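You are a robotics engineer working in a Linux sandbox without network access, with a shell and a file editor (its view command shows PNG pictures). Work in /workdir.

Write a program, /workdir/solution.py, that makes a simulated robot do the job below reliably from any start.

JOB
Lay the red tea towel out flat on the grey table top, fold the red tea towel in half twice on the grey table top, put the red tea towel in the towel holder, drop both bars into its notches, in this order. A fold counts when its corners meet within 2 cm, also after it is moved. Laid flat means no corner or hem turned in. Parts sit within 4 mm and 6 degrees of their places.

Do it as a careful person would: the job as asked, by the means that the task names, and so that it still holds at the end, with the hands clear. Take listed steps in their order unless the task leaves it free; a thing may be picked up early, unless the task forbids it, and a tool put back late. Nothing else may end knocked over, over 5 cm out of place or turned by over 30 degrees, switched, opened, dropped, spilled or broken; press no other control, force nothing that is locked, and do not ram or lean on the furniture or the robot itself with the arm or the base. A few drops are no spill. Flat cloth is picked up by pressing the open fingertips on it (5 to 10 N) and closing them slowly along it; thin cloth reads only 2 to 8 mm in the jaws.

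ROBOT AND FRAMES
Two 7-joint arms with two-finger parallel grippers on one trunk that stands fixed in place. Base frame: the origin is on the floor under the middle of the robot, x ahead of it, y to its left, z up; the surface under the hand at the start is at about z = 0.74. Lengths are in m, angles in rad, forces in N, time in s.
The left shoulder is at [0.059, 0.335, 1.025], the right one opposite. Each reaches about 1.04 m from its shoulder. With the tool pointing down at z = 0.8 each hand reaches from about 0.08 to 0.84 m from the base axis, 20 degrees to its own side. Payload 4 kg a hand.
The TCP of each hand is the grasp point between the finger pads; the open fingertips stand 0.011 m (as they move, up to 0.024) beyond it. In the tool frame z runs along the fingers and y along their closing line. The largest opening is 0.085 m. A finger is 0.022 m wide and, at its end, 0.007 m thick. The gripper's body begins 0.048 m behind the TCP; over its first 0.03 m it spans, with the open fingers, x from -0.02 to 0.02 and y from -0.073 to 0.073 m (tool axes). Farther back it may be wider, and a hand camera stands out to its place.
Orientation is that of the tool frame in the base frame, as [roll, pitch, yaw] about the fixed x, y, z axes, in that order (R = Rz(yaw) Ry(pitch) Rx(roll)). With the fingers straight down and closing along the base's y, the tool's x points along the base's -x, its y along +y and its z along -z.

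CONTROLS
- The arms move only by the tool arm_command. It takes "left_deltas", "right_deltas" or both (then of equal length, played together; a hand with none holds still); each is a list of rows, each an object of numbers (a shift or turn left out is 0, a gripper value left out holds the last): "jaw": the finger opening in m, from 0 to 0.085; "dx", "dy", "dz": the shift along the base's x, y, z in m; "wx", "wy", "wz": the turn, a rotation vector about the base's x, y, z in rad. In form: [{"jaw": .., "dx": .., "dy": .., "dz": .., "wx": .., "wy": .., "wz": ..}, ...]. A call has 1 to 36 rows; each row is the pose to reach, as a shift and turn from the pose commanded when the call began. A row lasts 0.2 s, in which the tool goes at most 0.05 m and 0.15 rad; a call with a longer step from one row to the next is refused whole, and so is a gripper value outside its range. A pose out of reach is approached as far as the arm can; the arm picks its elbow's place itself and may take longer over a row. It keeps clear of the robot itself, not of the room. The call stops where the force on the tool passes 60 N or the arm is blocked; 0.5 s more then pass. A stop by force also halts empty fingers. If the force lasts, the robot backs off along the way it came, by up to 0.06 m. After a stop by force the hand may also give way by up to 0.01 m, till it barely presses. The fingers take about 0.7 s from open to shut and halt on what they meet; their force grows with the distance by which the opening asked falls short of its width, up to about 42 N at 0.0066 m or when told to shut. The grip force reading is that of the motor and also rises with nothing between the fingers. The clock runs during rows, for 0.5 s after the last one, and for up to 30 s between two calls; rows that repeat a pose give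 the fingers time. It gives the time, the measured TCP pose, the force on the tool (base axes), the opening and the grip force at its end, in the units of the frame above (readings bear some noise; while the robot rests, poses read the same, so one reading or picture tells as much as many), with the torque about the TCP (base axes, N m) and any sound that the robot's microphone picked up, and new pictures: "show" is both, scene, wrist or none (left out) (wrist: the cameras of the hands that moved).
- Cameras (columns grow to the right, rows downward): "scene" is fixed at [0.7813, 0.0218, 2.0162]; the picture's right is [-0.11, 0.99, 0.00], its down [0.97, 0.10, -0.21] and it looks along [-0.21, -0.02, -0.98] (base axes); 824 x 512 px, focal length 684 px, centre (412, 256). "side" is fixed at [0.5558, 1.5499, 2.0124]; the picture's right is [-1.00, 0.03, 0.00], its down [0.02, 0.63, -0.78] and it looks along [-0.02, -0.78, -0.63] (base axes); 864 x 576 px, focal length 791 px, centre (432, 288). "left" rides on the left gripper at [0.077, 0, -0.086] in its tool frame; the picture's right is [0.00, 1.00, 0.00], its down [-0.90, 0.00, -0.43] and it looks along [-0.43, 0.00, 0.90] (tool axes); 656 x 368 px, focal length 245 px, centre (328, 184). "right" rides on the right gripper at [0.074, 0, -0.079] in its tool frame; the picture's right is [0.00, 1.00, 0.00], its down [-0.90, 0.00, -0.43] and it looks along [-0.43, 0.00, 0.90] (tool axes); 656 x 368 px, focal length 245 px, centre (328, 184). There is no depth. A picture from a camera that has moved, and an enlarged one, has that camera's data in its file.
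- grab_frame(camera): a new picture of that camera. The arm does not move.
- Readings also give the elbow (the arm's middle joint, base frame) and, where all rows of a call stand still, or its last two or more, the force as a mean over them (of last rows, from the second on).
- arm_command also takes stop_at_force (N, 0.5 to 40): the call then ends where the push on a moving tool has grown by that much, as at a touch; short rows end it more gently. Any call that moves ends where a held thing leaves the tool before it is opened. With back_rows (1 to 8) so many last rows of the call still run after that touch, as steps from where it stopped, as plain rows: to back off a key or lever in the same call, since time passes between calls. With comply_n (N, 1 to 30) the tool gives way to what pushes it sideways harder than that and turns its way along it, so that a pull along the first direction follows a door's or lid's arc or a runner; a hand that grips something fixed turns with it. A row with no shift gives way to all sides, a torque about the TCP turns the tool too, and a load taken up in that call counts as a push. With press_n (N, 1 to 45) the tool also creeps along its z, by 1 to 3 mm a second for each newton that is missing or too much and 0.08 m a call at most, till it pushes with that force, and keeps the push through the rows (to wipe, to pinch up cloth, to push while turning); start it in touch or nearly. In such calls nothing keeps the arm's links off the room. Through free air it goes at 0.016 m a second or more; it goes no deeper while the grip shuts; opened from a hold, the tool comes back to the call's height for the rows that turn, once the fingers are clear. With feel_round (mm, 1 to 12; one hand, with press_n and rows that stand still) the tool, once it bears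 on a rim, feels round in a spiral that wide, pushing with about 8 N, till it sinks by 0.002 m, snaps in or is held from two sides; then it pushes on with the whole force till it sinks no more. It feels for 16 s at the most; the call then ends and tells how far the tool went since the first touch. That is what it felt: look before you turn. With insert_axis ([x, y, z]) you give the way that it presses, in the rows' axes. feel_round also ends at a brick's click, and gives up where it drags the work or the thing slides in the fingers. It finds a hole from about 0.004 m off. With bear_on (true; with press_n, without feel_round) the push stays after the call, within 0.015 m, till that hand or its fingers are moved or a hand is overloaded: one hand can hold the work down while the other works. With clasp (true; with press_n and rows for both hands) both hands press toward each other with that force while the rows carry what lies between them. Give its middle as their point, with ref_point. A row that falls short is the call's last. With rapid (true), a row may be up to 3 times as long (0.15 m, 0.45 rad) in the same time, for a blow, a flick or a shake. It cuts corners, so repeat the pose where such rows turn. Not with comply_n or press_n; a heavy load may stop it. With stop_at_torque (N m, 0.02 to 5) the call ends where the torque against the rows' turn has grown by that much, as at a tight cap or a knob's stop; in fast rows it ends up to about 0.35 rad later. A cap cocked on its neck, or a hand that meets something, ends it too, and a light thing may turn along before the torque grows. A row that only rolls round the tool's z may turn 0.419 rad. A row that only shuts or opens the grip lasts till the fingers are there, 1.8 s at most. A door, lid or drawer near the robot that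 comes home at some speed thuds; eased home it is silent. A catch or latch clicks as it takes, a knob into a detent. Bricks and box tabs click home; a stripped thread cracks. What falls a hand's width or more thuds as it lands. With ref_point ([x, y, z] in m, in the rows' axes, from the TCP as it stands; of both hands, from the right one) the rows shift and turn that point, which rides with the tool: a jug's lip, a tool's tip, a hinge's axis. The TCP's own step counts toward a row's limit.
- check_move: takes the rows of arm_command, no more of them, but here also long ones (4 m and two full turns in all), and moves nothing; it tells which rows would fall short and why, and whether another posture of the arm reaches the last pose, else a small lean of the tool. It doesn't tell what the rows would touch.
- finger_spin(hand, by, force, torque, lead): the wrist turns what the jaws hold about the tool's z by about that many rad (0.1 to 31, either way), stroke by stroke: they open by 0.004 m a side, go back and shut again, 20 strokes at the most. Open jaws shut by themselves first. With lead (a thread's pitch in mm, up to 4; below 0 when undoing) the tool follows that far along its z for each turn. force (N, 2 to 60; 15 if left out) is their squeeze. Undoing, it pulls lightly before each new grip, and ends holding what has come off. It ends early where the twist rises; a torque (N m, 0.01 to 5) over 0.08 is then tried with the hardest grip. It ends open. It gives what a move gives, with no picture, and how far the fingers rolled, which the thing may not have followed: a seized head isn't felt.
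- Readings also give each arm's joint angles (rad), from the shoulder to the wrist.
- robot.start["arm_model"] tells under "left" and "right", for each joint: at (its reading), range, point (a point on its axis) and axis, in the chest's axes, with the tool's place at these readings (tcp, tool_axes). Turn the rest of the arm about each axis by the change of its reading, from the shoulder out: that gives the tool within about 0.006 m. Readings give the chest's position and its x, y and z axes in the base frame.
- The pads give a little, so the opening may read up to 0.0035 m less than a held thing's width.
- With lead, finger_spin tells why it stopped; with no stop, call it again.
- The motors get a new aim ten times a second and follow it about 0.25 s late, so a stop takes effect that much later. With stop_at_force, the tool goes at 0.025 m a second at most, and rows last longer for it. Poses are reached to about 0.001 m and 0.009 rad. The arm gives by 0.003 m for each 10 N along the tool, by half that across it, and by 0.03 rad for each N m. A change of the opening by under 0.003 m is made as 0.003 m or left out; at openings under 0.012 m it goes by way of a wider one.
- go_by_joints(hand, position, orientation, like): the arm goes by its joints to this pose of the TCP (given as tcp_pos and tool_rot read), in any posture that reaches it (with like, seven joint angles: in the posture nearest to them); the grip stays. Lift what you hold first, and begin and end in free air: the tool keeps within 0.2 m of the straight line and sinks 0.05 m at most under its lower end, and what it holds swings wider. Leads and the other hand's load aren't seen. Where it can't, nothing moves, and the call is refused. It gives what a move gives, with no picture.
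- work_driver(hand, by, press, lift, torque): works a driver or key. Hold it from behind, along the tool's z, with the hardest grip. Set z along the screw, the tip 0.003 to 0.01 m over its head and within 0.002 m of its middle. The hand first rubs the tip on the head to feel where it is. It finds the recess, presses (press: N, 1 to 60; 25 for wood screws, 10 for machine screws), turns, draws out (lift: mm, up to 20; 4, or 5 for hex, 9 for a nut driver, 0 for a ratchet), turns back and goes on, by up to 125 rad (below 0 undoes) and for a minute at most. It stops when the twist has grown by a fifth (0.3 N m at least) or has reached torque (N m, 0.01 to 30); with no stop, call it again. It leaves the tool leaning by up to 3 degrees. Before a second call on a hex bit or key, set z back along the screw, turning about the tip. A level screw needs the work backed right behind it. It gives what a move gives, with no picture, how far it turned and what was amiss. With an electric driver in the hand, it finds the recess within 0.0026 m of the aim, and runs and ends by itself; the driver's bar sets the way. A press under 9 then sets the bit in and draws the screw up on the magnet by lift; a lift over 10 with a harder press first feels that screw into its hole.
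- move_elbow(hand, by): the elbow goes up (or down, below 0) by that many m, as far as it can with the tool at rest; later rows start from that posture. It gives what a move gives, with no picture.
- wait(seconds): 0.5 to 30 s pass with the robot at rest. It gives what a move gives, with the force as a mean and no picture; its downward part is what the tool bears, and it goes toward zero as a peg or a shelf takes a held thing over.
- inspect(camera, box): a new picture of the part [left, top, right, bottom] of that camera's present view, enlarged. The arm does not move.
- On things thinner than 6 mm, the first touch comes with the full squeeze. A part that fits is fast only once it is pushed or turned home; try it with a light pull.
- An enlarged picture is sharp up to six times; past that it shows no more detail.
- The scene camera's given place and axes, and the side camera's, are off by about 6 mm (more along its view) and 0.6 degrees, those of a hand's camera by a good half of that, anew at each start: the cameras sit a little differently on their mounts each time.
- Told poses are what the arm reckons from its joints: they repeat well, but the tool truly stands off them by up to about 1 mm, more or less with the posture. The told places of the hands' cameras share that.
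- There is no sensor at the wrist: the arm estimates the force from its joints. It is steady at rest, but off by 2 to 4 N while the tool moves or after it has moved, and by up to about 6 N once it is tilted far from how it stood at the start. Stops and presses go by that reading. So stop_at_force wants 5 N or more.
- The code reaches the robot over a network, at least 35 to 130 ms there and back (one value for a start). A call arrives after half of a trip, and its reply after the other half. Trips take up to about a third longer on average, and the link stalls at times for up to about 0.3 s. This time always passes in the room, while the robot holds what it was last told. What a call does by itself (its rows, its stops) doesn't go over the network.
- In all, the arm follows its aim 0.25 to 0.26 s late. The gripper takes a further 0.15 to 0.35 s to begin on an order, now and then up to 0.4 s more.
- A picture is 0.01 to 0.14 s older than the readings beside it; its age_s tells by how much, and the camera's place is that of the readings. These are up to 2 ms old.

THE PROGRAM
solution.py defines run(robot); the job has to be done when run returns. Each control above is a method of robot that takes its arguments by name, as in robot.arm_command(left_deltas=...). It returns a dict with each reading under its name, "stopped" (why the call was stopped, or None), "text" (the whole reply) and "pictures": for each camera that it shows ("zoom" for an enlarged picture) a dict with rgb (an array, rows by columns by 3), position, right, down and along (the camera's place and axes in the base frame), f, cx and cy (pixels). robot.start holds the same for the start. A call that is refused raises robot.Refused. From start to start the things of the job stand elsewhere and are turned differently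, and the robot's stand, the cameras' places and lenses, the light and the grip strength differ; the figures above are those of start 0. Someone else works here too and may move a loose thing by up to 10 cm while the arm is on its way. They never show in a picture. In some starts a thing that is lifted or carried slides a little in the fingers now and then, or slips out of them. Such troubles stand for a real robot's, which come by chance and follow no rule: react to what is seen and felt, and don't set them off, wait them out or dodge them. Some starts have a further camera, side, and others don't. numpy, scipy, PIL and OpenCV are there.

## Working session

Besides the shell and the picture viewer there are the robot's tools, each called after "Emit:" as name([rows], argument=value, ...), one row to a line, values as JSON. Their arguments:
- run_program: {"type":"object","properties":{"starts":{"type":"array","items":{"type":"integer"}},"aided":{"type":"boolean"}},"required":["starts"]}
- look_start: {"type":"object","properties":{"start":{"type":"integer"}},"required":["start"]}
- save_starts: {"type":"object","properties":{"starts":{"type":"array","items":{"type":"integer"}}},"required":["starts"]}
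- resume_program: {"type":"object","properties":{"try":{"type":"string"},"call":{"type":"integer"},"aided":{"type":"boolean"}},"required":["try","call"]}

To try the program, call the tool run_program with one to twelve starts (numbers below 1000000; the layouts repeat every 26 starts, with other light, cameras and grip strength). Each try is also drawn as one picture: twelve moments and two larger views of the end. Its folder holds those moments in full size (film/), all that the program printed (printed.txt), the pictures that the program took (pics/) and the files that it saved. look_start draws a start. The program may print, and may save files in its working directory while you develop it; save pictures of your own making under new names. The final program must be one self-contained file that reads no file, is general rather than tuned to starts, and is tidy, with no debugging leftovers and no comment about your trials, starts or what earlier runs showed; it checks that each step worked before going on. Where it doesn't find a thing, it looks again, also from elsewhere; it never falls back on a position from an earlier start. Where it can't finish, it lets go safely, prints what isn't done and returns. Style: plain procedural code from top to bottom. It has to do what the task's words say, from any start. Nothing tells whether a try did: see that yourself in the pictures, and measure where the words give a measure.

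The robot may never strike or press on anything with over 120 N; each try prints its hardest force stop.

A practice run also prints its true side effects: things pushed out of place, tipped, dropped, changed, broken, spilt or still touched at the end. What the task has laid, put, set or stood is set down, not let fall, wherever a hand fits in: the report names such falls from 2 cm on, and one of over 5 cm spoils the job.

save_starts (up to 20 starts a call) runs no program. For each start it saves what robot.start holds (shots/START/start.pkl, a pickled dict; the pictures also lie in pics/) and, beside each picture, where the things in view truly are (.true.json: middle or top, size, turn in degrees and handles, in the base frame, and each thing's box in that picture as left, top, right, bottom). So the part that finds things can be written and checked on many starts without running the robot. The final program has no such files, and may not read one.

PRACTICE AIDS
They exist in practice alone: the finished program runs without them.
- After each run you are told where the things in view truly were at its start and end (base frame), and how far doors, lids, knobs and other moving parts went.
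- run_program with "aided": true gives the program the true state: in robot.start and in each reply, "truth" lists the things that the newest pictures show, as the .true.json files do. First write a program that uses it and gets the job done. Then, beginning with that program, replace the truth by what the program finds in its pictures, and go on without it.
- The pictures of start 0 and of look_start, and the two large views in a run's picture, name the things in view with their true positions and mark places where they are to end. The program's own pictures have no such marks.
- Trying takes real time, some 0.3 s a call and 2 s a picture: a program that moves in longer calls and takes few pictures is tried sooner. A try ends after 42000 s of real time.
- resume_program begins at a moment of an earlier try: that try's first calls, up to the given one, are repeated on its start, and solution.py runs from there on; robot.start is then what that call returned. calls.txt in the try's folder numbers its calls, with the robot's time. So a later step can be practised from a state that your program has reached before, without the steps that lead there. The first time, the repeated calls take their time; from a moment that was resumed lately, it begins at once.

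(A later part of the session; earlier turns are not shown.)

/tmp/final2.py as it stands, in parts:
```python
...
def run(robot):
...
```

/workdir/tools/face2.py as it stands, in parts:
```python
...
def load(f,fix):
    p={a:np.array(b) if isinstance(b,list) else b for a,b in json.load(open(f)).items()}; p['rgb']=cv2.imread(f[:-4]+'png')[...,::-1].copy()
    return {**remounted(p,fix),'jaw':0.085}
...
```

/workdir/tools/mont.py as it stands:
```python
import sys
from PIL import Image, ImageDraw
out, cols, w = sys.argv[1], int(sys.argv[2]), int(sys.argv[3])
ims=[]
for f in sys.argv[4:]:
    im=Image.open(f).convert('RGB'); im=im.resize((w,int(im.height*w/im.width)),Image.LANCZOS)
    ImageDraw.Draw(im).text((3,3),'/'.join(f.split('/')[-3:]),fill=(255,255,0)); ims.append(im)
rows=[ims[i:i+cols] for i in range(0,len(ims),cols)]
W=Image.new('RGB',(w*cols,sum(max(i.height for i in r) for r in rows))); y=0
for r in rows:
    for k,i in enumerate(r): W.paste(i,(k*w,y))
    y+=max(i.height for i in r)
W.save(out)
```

```bash
cd /workdir; python3 - <<'E'
import glob,json,subprocess
J={}
for f in sorted(glob.glob('keep085/085_start128/pics/*.json')):
    n,c=f.split('/')[-1][:-5].split('_'); J.setdefault(int(n),{})[c]=f
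fs=[]
for n in sorted(J):
    if list(J[n])==['left']:
        z=json.load(open(J[n]['left']))['position'][2]-.74
        if abs(z-.27)<.006 or abs(z-.38)<.006: fs.append(J[n]['left'][:-4]+'png')
print(fs); subprocess.run(['python3','tools/mont.py','/tmp/b.png','4','490']+fs)
E
```

```text
['keep085/085_start128/pics/096_left.png', 'keep085/085_start128/pics/097_left.png', 'keep085/085_start128/pics/232_left.png', 'keep085/085_start128/pics/233_left.png', 'keep085/085_start128/pics/299_left.png', 'keep085/085_start128/pics/301_left.png', 'keep085/085_start128/pics/367_left.png', 'keep085/085_start128/pics/368_left.png']
```

View /tmp/b.png

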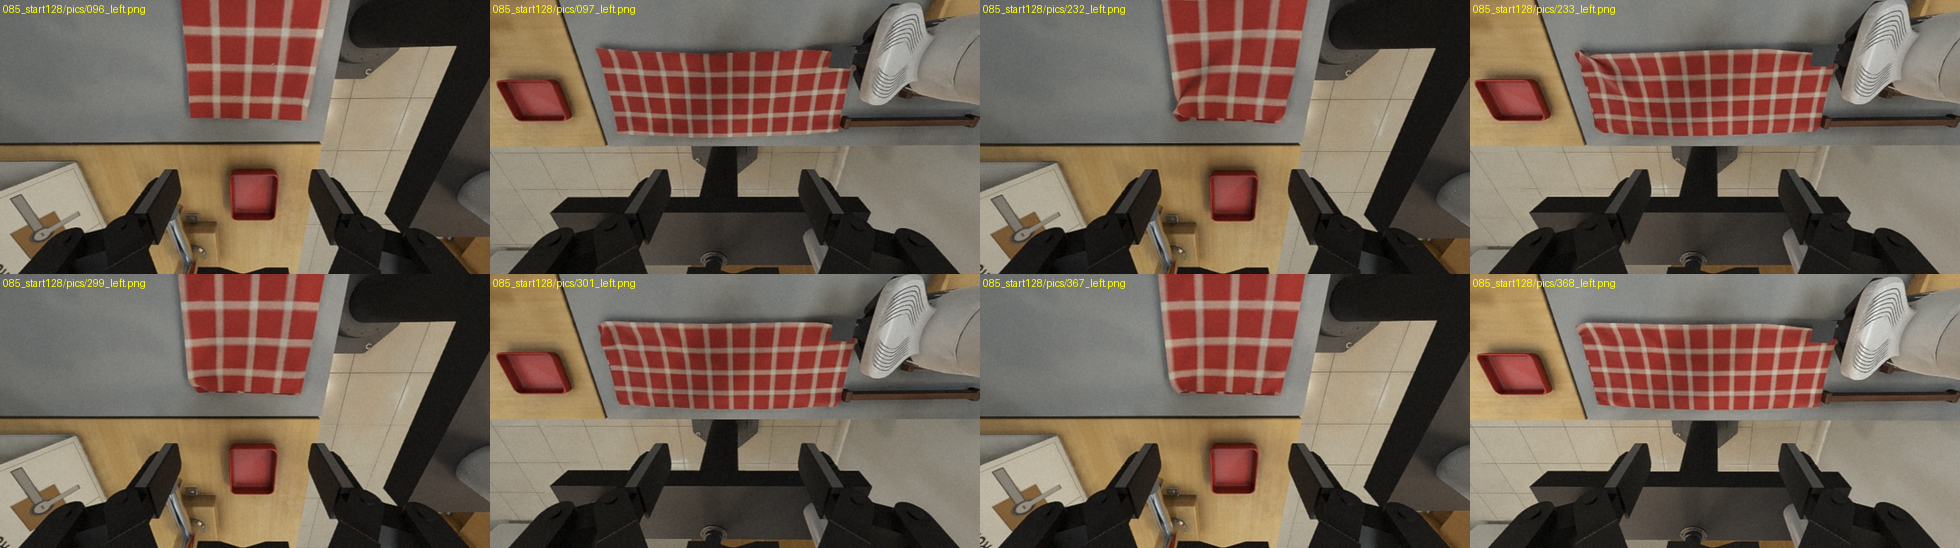

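```bash
cd /workdir; wc -l solution.py; diff solution.py tools/solution_085.py && echo same; cat tools/face2.py; ls keep085; grep -n "^def \|^[A-Z_, ]* = " solution.py
```

```text
1880 solution.py
same
import glob,json,sys,pickle
sys.path.insert(0,'tools')
from stages import stages
exec(open('/workdir/solution.py').read())
np.set_printoptions(linewidth=250,suppress=True)
def phases(box):
    view,out=box['view'],[]
    for way,reach in ((box['way'],0.2175),(across(box['way']),0.1305)):
        middle=box['middle']+way*(edge_from(view,box['middle'],way)-edge_from(view,box['middle'],-way))/2
        t=np.arange(-reach,reach,.001)
        red=read_off(view,'red',middle+t[:,None,None]*way+np.arange(-.02,.02,.001)[:,None]*across(way)).mean(1)
        out.append(round(math.degrees(np.angle(np.mean((red-red.mean())*np.exp(-2j*np.pi*t/.0435))))))
    return out
def load(f,fix):
    p={a:np.array(b) if isinstance(b,list) else b for a,b in json.load(open(f)).items()}; p['rgb']=cv2.imread(f[:-4]+'png')[...,::-1].copy()
    return {**remounted(p,fix),'jaw':0.085}
def one(d):
    J={}
    for f in sorted(glob.glob(d+'/pics/*.json')):
        n,c=f.split('/')[-1][:-5].split('_'); J.setdefault(int(n),{})[c]=f
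    N=[n for n in sorted(J) if n and 'left' in J[n] and 'right' in J[n]]
    pos={n:{h:np.array(json.load(open(J[n][h]))['position']) for h in HANDS} for n in N}
    Z=[np.array([pos[n][h][2]-TOP for h in HANDS]) for n in N]
    def view_of(pics):
        c=np.mean([p['position'][:2] for p in pics[:2]],0); return cloth_view(pics,c-[.3,.42],c+[.45,.36])
    k=next(i for i in range(1,len(N)-4) if all(np.abs(Z[i+j]-z).max()<.006 for j,z in enumerate((.26,.3,.26,.44,.44))))
    m=view_of([load(J[N[k-1]][h],np.zeros(6)) for h in HANDS])['middle']
    mount={h:find_mount([load(J[n][h],np.zeros(6)) for n in N[k:k+5]+[N[k-1]]],m+[0,SIDE[h]*.16]) for h in HANDS}
    ev=[(s[0],'LEVEL') for s in stages(d)]
    for i in range(1,len(N)):
        if np.abs(Z[i]-.27).max()<.005 and np.abs(Z[i-1]-.47).max()<.006:
            v=view_of([load(J[n][h],mount[h]) for n in N[i-1:i+1] for h in HANDS])
            if v['area']>.9*LONG*SHORT:
                b=outline_box(v,[0.,1.]); p=phases(b); ev.append((N[i],('A' if p[0]*p[1]>0 else 'B')+str(p)+('' if is_flat(b,2) else '~')))
    pickle.dump(mount,open(d+'/mount.pkl','wb'))
    return d[8:]+'  '+' '.join('%d:%s'%e for e in sorted(ev))
if __name__=='__main__':
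    import multiprocessing as mp
    with mp.Pool(6) as P:
        for r in P.imap(one,sorted(glob.glob('keep084/*')+glob.glob('keep085/*'))): print(r,flush=True)
085_start122
085_start123
085_start124
085_start125
085_start126
085_start127
085_start128
085_start129
085_start130
085_start131
085_start132
085_start133
13:HANDS = ("left", "right")
14:OTHER = {"left": "right", "right": "left"}
15:SIDE = {"left": 1.0, "right": -1.0}
16:SHOULDER = {"left": np.array([0.06, 0.333, 1.025]), "right": np.array([0.06, -0.333, 1.025])}
17:UPPER_ARM, FOREARM, ARM_RADIUS, WRIST_TO_TIP, TCP_TO_TIP = 0.4208, 0.3143, 0.048, 0.3335, 0.024
18:HAND_BALLS = np.array([[0, -0.02, -0.02, 0.02], [0, 0.02, -0.02, 0.02], [0, -0.045, -0.075, 0.027], [0, 0.045, -0.075, 0.027],
22:CAMERA = np.array([0.076, 0.0, -0.107])
23:DOWN = np.diag([-1.0, 1.0, -1.0])
24:UP = np.array([0.0, 0.0, 1.0])
27:TOP, TABLE = 0.74, (0.69, 0.998)
28:LONG, SHORT = 0.50, 0.345
29:HOLDER, RIM, PRONG, NOTCH_AT, SEAT = np.array([0.252, 0.332]), 0.029, 0.06, 0.07, 0.042
30:BAR, SHAFT, SHAFT_DEPTH, CAP = 0.28, 0.014, 0.0215, 0.022
31:EVERYWHERE = (np.array([0.15, -1.1]), np.array([1.15, 0.7]))
34:FIRM, END_INSET, GLIDE = 0.0016, 0.017, 0.0038
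36:CARRY, TILT = 0.09, 0.85
38:SWING = ((0.07, 0.06, 0.14, 0.4, 0.0), (0.15, 0.11, 0.2, 0.9, 0.0), (0.23, 0.13, 0.22, 1.57, 0.0),
40:LANDING = ((0.054, (0.08, 0.1), 0.6), (0.016, (0.037, 0.05), 0.7), (-0.006, (0.011, 0.018), 0.7))
42:TIME_ALLOWED, TIME_TO_FINISH = 1180.0, 260.0
45:S = {"mount": {hand: np.zeros(6) for hand in HANDS}, "calibrated": False, "wall": -2.0}
57:SETBACKS = (Retry, ValueError, IndexError)
62:def norm(v):
66:def unit(v):
71:def along(angle):
75:def heading(v):
79:def across(v):
83:def wrap(angle, period=2 * math.pi):
87:def at(xy, height):
92:def turn(vector):
96:def turn_vector(matrix):
100:def tool_axes(yaw, lean):
105:def yaw_and_lean(axes, about):
114:def posture(hand, tip, axes):
125:def reach_lean(hand, tip, lean=(0.0, 0.0), way=None, most=1.6):
138:def yaw_room(hand, tip, yaw):
143:def pick_yaw(hand, tip, closing, near=None, then=()):
157:def joints_of(hand):
161:def arm_at(hand, joints):
174:def follow(hand, joints, state):
184:def forecast(hand, joints, path):
188:def balls_of(hand, joints):
196:def wall_gap(hand, course):
201:def strain(hand, course):
208:def set_elbow(hand, path):
232:def clearance(joints):
238:def prepare(paths):
256:def note(reply, zoomed=None):
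267:def time_left():
271:def report(what, why):
275:def tool_pose(hand):
280:def tip_of(hand):
285:def width(hand):
289:def holds(hand):
293:def read_hand(hand):
299:def play(paths, **options):
333:def go_home():
347:def between(hand, a, b, part):
355:def row_load(a, b, speed):
362:def move(goals, speed=0.23, hold=0, **options):
386:def project(pic, points):
392:def remounted(pic, fix):
398:def grab(camera):
402:def enlarged(hand, pic, points):
409:def over(hand, xy, yaw, height, ahead=0.17):
422:def look(goals):
428:def disc(radius):
432:def sample(pic, points):
444:def from_above(pic, low, high, height, cell):
450:def tints(rgb, shown):
460:def cloth_view(pics, low, high, height=0.002, cell=0.001):
500:def fit_line(points):
508:def crossing(p, u, q, v):
512:def read_off(view, layer, points):
516:def off_outline(view, point):
520:def straight_run(view, index, step):
533:def weave_match(view, xy, way, radius=0.033):
546:def tip_at(view, index):
564:def find_tips(view):
573:def corner_toward(view, way):
591:def ramp(values, zero, one):
595:def looks_like(rgb, shown):
604:def table_edge(pics, low, high, axis, sign):
622:def best_match(pic, kind, low, high, height, shape, ring, angles):
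645:def placed(pose, points):
650:def edge_points(pose, model, heights):
655:def find_edges(pic, kind, pose, model, reach):
675:def fit_edges(pics, kind, start, model):
701:def rough_holder(pic, low, high):
707:def exact_holder(pic, pose):
714:def rough_bars(pic, low, high):
731:def exact_bar(pics, pose):
744:def finger_short(jaw):
749:def level_lean(hand, xy, yaw, most=0.5):
754:def side_yaw(hand):
759:def zone_view(pics, height=0.002):
765:def survey_pictures(x=None):
773:def survey():
781:def tip_again(view, tip):
792:def corner_again(view, corner):
799:def close_look(aims, find):
811:def find_mount(pics, xy):
831:def calibrate(view):
840:def edge_from(view, origin, way, band=0.03):
848:def outline_box(view, way):
866:def measure(view):
878:def pinch(jobs, tilt=0.0):
900:def lifts(hands):
915:def check_hold(*hands):
921:def let_go(hands=HANDS, jaw=0.04):
926:def put_down():
941:def recover():
953:def pull_taut(most):
962:def pair(x, height, span, y=None, **more):
968:def together(*pairs):
972:def tip_yaw(hand, tip):
982:def take_tip(hand, tip):
992:def park(hand, y):
998:def draw_in(span, length, end, low=0.01, y=None):
1010:def free_end(pic, held):
1023:def take_lowest(holder):
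1047:def stretch(height, slack, most):
1054:def lay_diagonal():
1067:def hand_over(hand):
1073:def take_peak(hand):
1087:def take_best_tip(view, tried):
1103:def take_top(view):
1117:def open_out(holder):
1135:def hem_corners(view, side):
1146:def lay_from_hem(ends, deeper):
1165:def fingertip(hand, xy, height):
1173:def smooth(hand, corner, middle):
1185:def is_flat(box, lays):
1193:def is_stuck(view, lays):
1201:def lay_flat(folded):
1235:def pinch_ridge(spots, closing, gap, base=0.0):
1249:def strip_y():
1254:def stripes(view, spot, way):
1260:def stripe_shift(pattern, view, spot, way, reach):
1266:def middle_end(box, hand):
1277:def first_fold(box):
1295:def corner_near(view, guess, u, v):
1306:def see_strip():
1326:def check_shape(box, length, breadth, slack):
1332:def check_stack(stack, flat, slack):
1348:def take_end(corner, way):
1363:def take_flap(way, hem_length):
1388:def held_depth(pic, planned):
1400:def second_fold(near_left, far_left):
1430:def see_stack(hand, middle, way, base=0.0):
1444:def trail(hold, course, end, down):
1456:def into_holder(box):
1475:def beyond_walls(holder, points):
1481:def check_in_holder(flat):
1490:def fetch_back():
1514:def box_corners(pose, size, height):
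1519:def see_holder():
1537:def notch_line(holder, side):
1542:def lies_on(bar, line):
1547:def bar_share(pic, line):
1555:def sits(bar, line):
1563:def bar_picture(bar, aslant):
1574:def see_bar(guess):
1596:def spare_place():
1602:def loose_bars(holder, filled):
1623:def bar_grip(pose, yaw, offset, pitch, lift=0.0):
1631:def lifted(bar, yaw, offset, pitch):
1636:def obstacles(holder, bars):
1646:def plan_grip(bar, line, points):
1665:def lower(goal):
1671:def check_bar_held():
1676:def leave_bar():
1683:def stand_up(bar, yaw, offset, pitch):
1698:def take_bar(bar, yaw, offset, pitch, blocked):
1714:def set_bar(bar, line, points, blocked):
1734:def drop_bars():
1769:def find_holder():
1781:def table_edges(pics):
1787:def set_zone(near, left, right):
1793:def find_zone(scene):
1815:def find_things():
1828:def stow_towel():
1854:def clear_hands():
1866:def run(robot):
```

```bash
cd /workdir; sed -n 1,60p solution.py; sed -n 425,590p solution.py
```

```text
"""Lays the tea towel flat, folds it in half twice, puts it in the holder and drops both bars into their notches.

Everything is found with the cameras. Each step is checked in new pictures, and is done again if it did not come right."""
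import itertools
import math

import cv2
import numpy as np
from scipy import ndimage, optimize
from scipy.spatial.transform import Rotation

# The robot. A hand's body is taken as balls (x, y, z, radius), given in the tool's axes from the shut fingertips.
HANDS = ("left", "right")
OTHER = {"left": "right", "right": "left"}
SIDE = {"left": 1.0, "right": -1.0}
SHOULDER = {"left": np.array([0.06, 0.333, 1.025]), "right": np.array([0.06, -0.333, 1.025])}
UPPER_ARM, FOREARM, ARM_RADIUS, WRIST_TO_TIP, TCP_TO_TIP = 0.4208, 0.3143, 0.048, 0.3335, 0.024
HAND_BALLS = np.array([[0, -0.02, -0.02, 0.02], [0, 0.02, -0.02, 0.02], [0, -0.045, -0.075, 0.027], [0, 0.045, -0.075, 0.027],
                       [0, 0, -0.12, 0.04], [0, 0, -0.17, 0.042], [0, 0, -0.22, 0.045], [0, 0, -0.275, 0.046],
                       [0.076, 0, -0.12, 0.023], [0.047, -0.025, -0.18, 0.026], [0.047, 0.025, -0.18, 0.026],
                       [-0.046, 0, -0.128, 0.027]])
CAMERA = np.array([0.076, 0.0, -0.107])
DOWN = np.diag([-1.0, 1.0, -1.0])
UP = np.array([0.0, 0.0, 1.0])

# The sizes of the table, the towel, the holder and a bar, and the part of the room in which they are sought.
TOP, TABLE = 0.74, (0.69, 0.998)
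LONG, SHORT = 0.50, 0.345
HOLDER, RIM, PRONG, NOTCH_AT, SEAT = np.array([0.252, 0.332]), 0.029, 0.06, 0.07, 0.042
BAR, SHAFT, SHAFT_DEPTH, CAP = 0.28, 0.014, 0.0215, 0.022
EVERYWHERE = (np.array([0.15, -1.1]), np.array([1.15, 0.7]))

# The least opening of a firm pinch, how far from its corner the doubled towel is held, and the height of a stroking fingertip.
FIRM, END_INSET, GLIDE = 0.0016, 0.017, 0.0038
# How high a bar is carried, and the tilt that stands it up from its side.
CARRY, TILT = 0.09, 0.85
# The second fold: the right hand's swing (ahead, back, height, turn, lean), and the landing (way left, both heights, tilt).
SWING = ((0.07, 0.06, 0.14, 0.4, 0.0), (0.15, 0.11, 0.2, 0.9, 0.0), (0.23, 0.13, 0.22, 1.57, 0.0),
         (0.3, 0.13, 0.22, 2.5, 0.15), (0.35, 0.13, 0.215, 3.1, 0.4))
LANDING = ((0.054, (0.08, 0.1), 0.6), (0.016, (0.037, 0.05), 0.7), (-0.006, (0.011, 0.018), 0.7))
# The seconds after which the job is given up, and how many of them are kept for the steps after the laying out.
TIME_ALLOWED, TIME_TO_FINISH = 1180.0, 260.0

# What is known: the newest readings, each hand's state, the cameras' mounts, and where the table and the holder are.
S = {"mount": {hand: np.zeros(6) for hand in HANDS}, "calibrated": False, "wall": -2.0}


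class Trouble(Exception):
    """The job cannot go on."""


class Retry(Exception):
    """A step went wrong and has to begin again with a new look."""


# A picture that defeats a fit is met like any other setback, with a new look.
SETBACKS = (Retry, ValueError, IndexError)


# ---------------------------------------------------------------- geometry
    return {h: reply["pictures"][h] if h in reply["pictures"] else grab(h) for h in goals}


def disc(radius):
    return cv2.getStructuringElement(cv2.MORPH_ELLIPSE, (2 * radius + 1, 2 * radius + 1))


def sample(pic, points):
    """The picture's colours at a grid of points, and which of them it shows clear of the hand's own fingers."""
    px = (project(pic, points) - 0.5).astype(np.float32)
    rows, cols = pic["rgb"].shape[:2]
    shown = (px[..., 0] > 0) & (px[..., 0] < cols - 1) & (px[..., 1] > 0) & (px[..., 1] < rows - 1)
    if "jaw" in pic:
        u, v = np.abs(px[..., 0] - pic["cx"]) / pic["f"], (px[..., 1] - pic["cy"]) / pic["f"]
        gap = 4.0 * pic["jaw"]
        shown &= (v < 0.11) | (u > 0.12 + gap + 1.25 * (v - 0.11)) | ((u < gap - 0.05) & (v < 0.55))
    return cv2.remap(np.asarray(pic["rgb"], np.float32), px[..., 0], px[..., 1], cv2.INTER_LINEAR), shown


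def from_above(pic, low, high, height, cell):
    """The picture redrawn on a level plane (rows along x, columns along y), and where it has something to show."""
    x, y = np.meshgrid(np.arange(low[0], high[0], cell), np.arange(low[1], high[1], cell), indexing="ij")
    return sample(pic, np.stack([x, y, np.full_like(x, TOP + height)], -1))


def tints(rgb, shown):
    """Redness, yellowness and brightness as logarithms, each against the grey of the table."""
    r, g, b = np.moveaxis(np.log(rgb + 6.0), -1, 0)
    red, yellow, light = r - g, g - b, g
    grey = shown & (red < 0.24) & (yellow < 0.3) & (light > np.percentile(light[shown], 90) - 0.7)
    if grey.sum() < 50:
        grey = shown
    return [c - np.median(c[grey]) for c in (red, yellow, light)]


def cloth_view(pics, low, high, height=0.002, cell=0.001):
    """The towel seen from above in one or more pictures: its mask, its outline, and where nothing is known."""
    best = None
    for pic in pics:
        rgb, shown = from_above(pic, low, high, height, cell)
        if shown.sum() < 500:
            continue
        red, yellow, light = tints(cv2.GaussianBlur(rgb, (0, 0), 0.8), shown)
        dark = ((light < -0.8) & (red < 0.25)).astype(np.uint8)
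        dark = cv2.dilate(cv2.morphologyEx(dark, cv2.MORPH_OPEN, disc(9)), disc(5))
        x, y = np.ogrid[low[0]:high[0]:cell, low[1]:high[1]:cell]
        range_ = np.sqrt((x - pic["position"][0]) ** 2 + (y - pic["position"][1]) ** 2 + (pic["position"][2] - TOP) ** 2)
        layer = np.dstack([np.where(shown & (dark == 0), 1.0 / range_, 0.0), red, yellow])
        best = layer if best is None else np.where(layer[..., :1] > best[..., :1], layer, best)
    if best is None:
        return None
    known, red, yellow = best[..., 0] > 0, best[..., 1], best[..., 2]
    strong = (known & (red > 0.5) & (yellow < 0.3 * red)).astype(np.uint8)
    strong = cv2.morphologyEx(strong, cv2.MORPH_OPEN, disc(2))
    pale = known & (red > 0.085) & (yellow < 0.6 * red + 0.06) & (cv2.dilate(strong, disc(13)) > 0)
    mask = cv2.morphologyEx(((strong > 0) | pale).astype(np.uint8), cv2.MORPH_OPEN, disc(1))
    mask = cv2.morphologyEx(np.pad(mask, 14), cv2.MORPH_CLOSE, disc(13))[14:-14, 14:-14].copy()
    contours = cv2.findContours(mask, cv2.RETR_EXTERNAL, cv2.CHAIN_APPROX_NONE)[0]
    contour = max(contours, key=cv2.contourArea, default=None)
    if contour is None or cv2.contourArea(contour) * cell ** 2 < 0.0006:
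        return None
    mask = cv2.drawContours(np.zeros_like(mask), [contour], -1, 1, -1)
    cells = contour[:, 0, ::-1]
    edge = cv2.erode(np.pad(known, 1).astype(np.uint8), disc(5))[1:-1, 1:-1][cells[:, 0], cells[:, 1]] > 0
    ring = ndimage.gaussian_filter1d(cells * cell + low, 1.5, axis=0, mode="wrap")
    run = np.r_[0.0, np.cumsum(np.linalg.norm(np.diff(ring, axis=0), axis=1))]
    even = np.arange(0.0, run[-1], 0.001)
    outline = np.stack([np.interp(even, run, ring[:, k]) for k in (0, 1)], -1)
    free = np.interp(even, run, edge.astype(float)) > 0.99
    if np.sum(outline[:, 0] * np.roll(outline[:, 1], -1) - outline[:, 1] * np.roll(outline[:, 0], -1)) < 0:
        outline, free = outline[::-1], free[::-1]
    return {"mask": mask, "known": known, "outline": outline, "free": free, "low": np.array(low), "cell": cell,
            "red": red, "area": mask.sum() * cell ** 2, "middle": np.array(ndimage.center_of_mass(mask)) * cell + low}


def fit_line(points):
    """A point, the direction from the first point to the last, and the scatter about the line."""
    middle = points.mean(0)
    way = np.linalg.svd(points - middle, full_matrices=False)[2][0]
    way = way * np.sign(way @ (points[-1] - points[0]) + 1e-12)
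    return middle, way, float(np.std((points - middle) @ across(way)))


def crossing(p, u, q, v):
    return p + u * ((q - p) @ across(v)) / (u @ across(v) + 1e-12)


def read_off(view, layer, points):
    return ndimage.map_coordinates(view[layer], np.moveaxis((points - view["low"]) / view["cell"], -1, 0), order=1)


def off_outline(view, point):
    return float(np.min(np.linalg.norm(view["outline"] - point, axis=1)))


def straight_run(view, index, step):
    """How many outline points on from index, in the sense of step, stay on one straight line."""
    line = view["outline"]
    points = line[(index + step * np.arange(8, min(640, len(line) // 2))) % len(line)]
    run = 0
    for n in range(12, len(points), 4):
        chord = unit(points[n] - points[0])
        if np.abs((points[:n] - points[0]) @ across(chord)).max() > 0.003 + 0.000018 * n:
            break
        run = n
    return run + 8


def weave_match(view, xy, way, radius=0.033):
    """How the checks round xy run: the size of the number tells how plainly, its real part how well along and across way."""
    i, j = np.round((xy - view["low"]) / view["cell"]).astype(int)
    r = int(radius / view["cell"])
    box = np.s_[max(i - r, 0):max(i + r, 2), max(j - r, 0):max(j + r, 2)]
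    inside = cv2.erode(view["mask"] & view["known"], disc(3))[box]
    if inside.sum() < 200:
        return 0j
    dx, dy = np.gradient(cv2.GaussianBlur(view["red"][box], (0, 0), 1.5))
    weight = (dx ** 2 + dy ** 2) * inside
    return np.sum(weight * np.exp(4j * (np.arctan2(dy, dx) - heading(way)))) / (weight.sum() + 1e-9)


def tip_at(view, index):
    """The outline at index as a tip: its point, its inward way, and whether it looks like a flat corner of the towel."""
    line = view["outline"]
    runs = [s * np.arange(8, np.clip(straight_run(view, index, s) - 10, 50, 80)) for s in (1, -1)]
    (p, u, su), (q, v, sv) = (fit_line(line[(index + steps) % len(line)]) for steps in runs)
    angle = math.acos(np.clip(u @ v, -1, 1))
    point = crossing(p, u, q, v) if 0.9 < angle < 2.3 else line[index]
    blunt = off_outline(view, point)
    point = point if blunt < 0.012 else line[index]
    inward = unit(unit(p - line[index]) + unit(q - line[index])
                  + 0.3 * across(line[(index + 1) % len(line)] - line[index - 1]) / 0.002 * (angle > 2.3))
    weave = weave_match(view, point + 0.05 * inward, along(heading(inward) + math.pi / 4))
    around = point + 0.08 * along(np.linspace(0.0, 2 * math.pi, 72, endpoint=False)).T
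    return {"point": point, "inward": inward, "angle": angle, "blunt": blunt, "weave": weave.real, "plain": abs(weave),
            "bulk": 4 * np.mean(read_off(view, "mask", around)),
            "clean": abs(angle - math.pi / 2) < 0.27 and blunt < 0.01 and max(su, sv) < 0.0017 and weave.real > 0.42}


def find_tips(view):
    """The pointed places of the outline that are seen whole."""
    line = view["outline"]
    ahead, behind = np.roll(line, -22, 0) - line, line - np.roll(line, 22, 0)
    bend = np.arctan2(behind[:, 0] * ahead[:, 1] - behind[:, 1] * ahead[:, 0], np.sum(ahead * behind, 1))
    peaks = (bend > 0.7) & (bend == ndimage.maximum_filter1d(bend, 41, mode="wrap"))
    return [tip_at(view, i) for i in np.flatnonzero(peaks & ndimage.minimum_filter1d(view["free"], 41, mode="wrap"))]


def corner_toward(view, way):
    """The corner farthest along way, where its hems would meet if it were not turned in; None if it is not square."""
    line = view["outline"]
    index = np.argmax(line @ way - 9 * ~view["free"])
    hems = []
    for sense in (1, -1):
        fits = {k: fit_line(line[(index + sense * np.arange(k, k + 60)) % len(line)]) for k in range(8, 56, 6)}
        hems.append(fits[min(fits, key=lambda k: fits[k][2] + 1.5e-5 * k)])
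    (p, u, su), (q, v, sv) = hems
    point, inward, angle = crossing(p, u, q, v), unit(u + v), math.acos(np.clip(u @ v, -1, 1))
    blunt, weave = off_outline(view, point), weave_match(view, point + 0.06 * inward, along(heading(inward) + math.pi / 4)).real
    if 1.2 < angle < 2.0 and max(su, sv) < 0.003 and blunt < 0.035 and weave > 0.3:
        return {"point": point, "inward": inward, "angle": angle, "blunt": blunt, "weave": weave, "clean": blunt < 0.012}
    return None


# ---------------------------------------------------------------- finding the table, the holder and the bars
```

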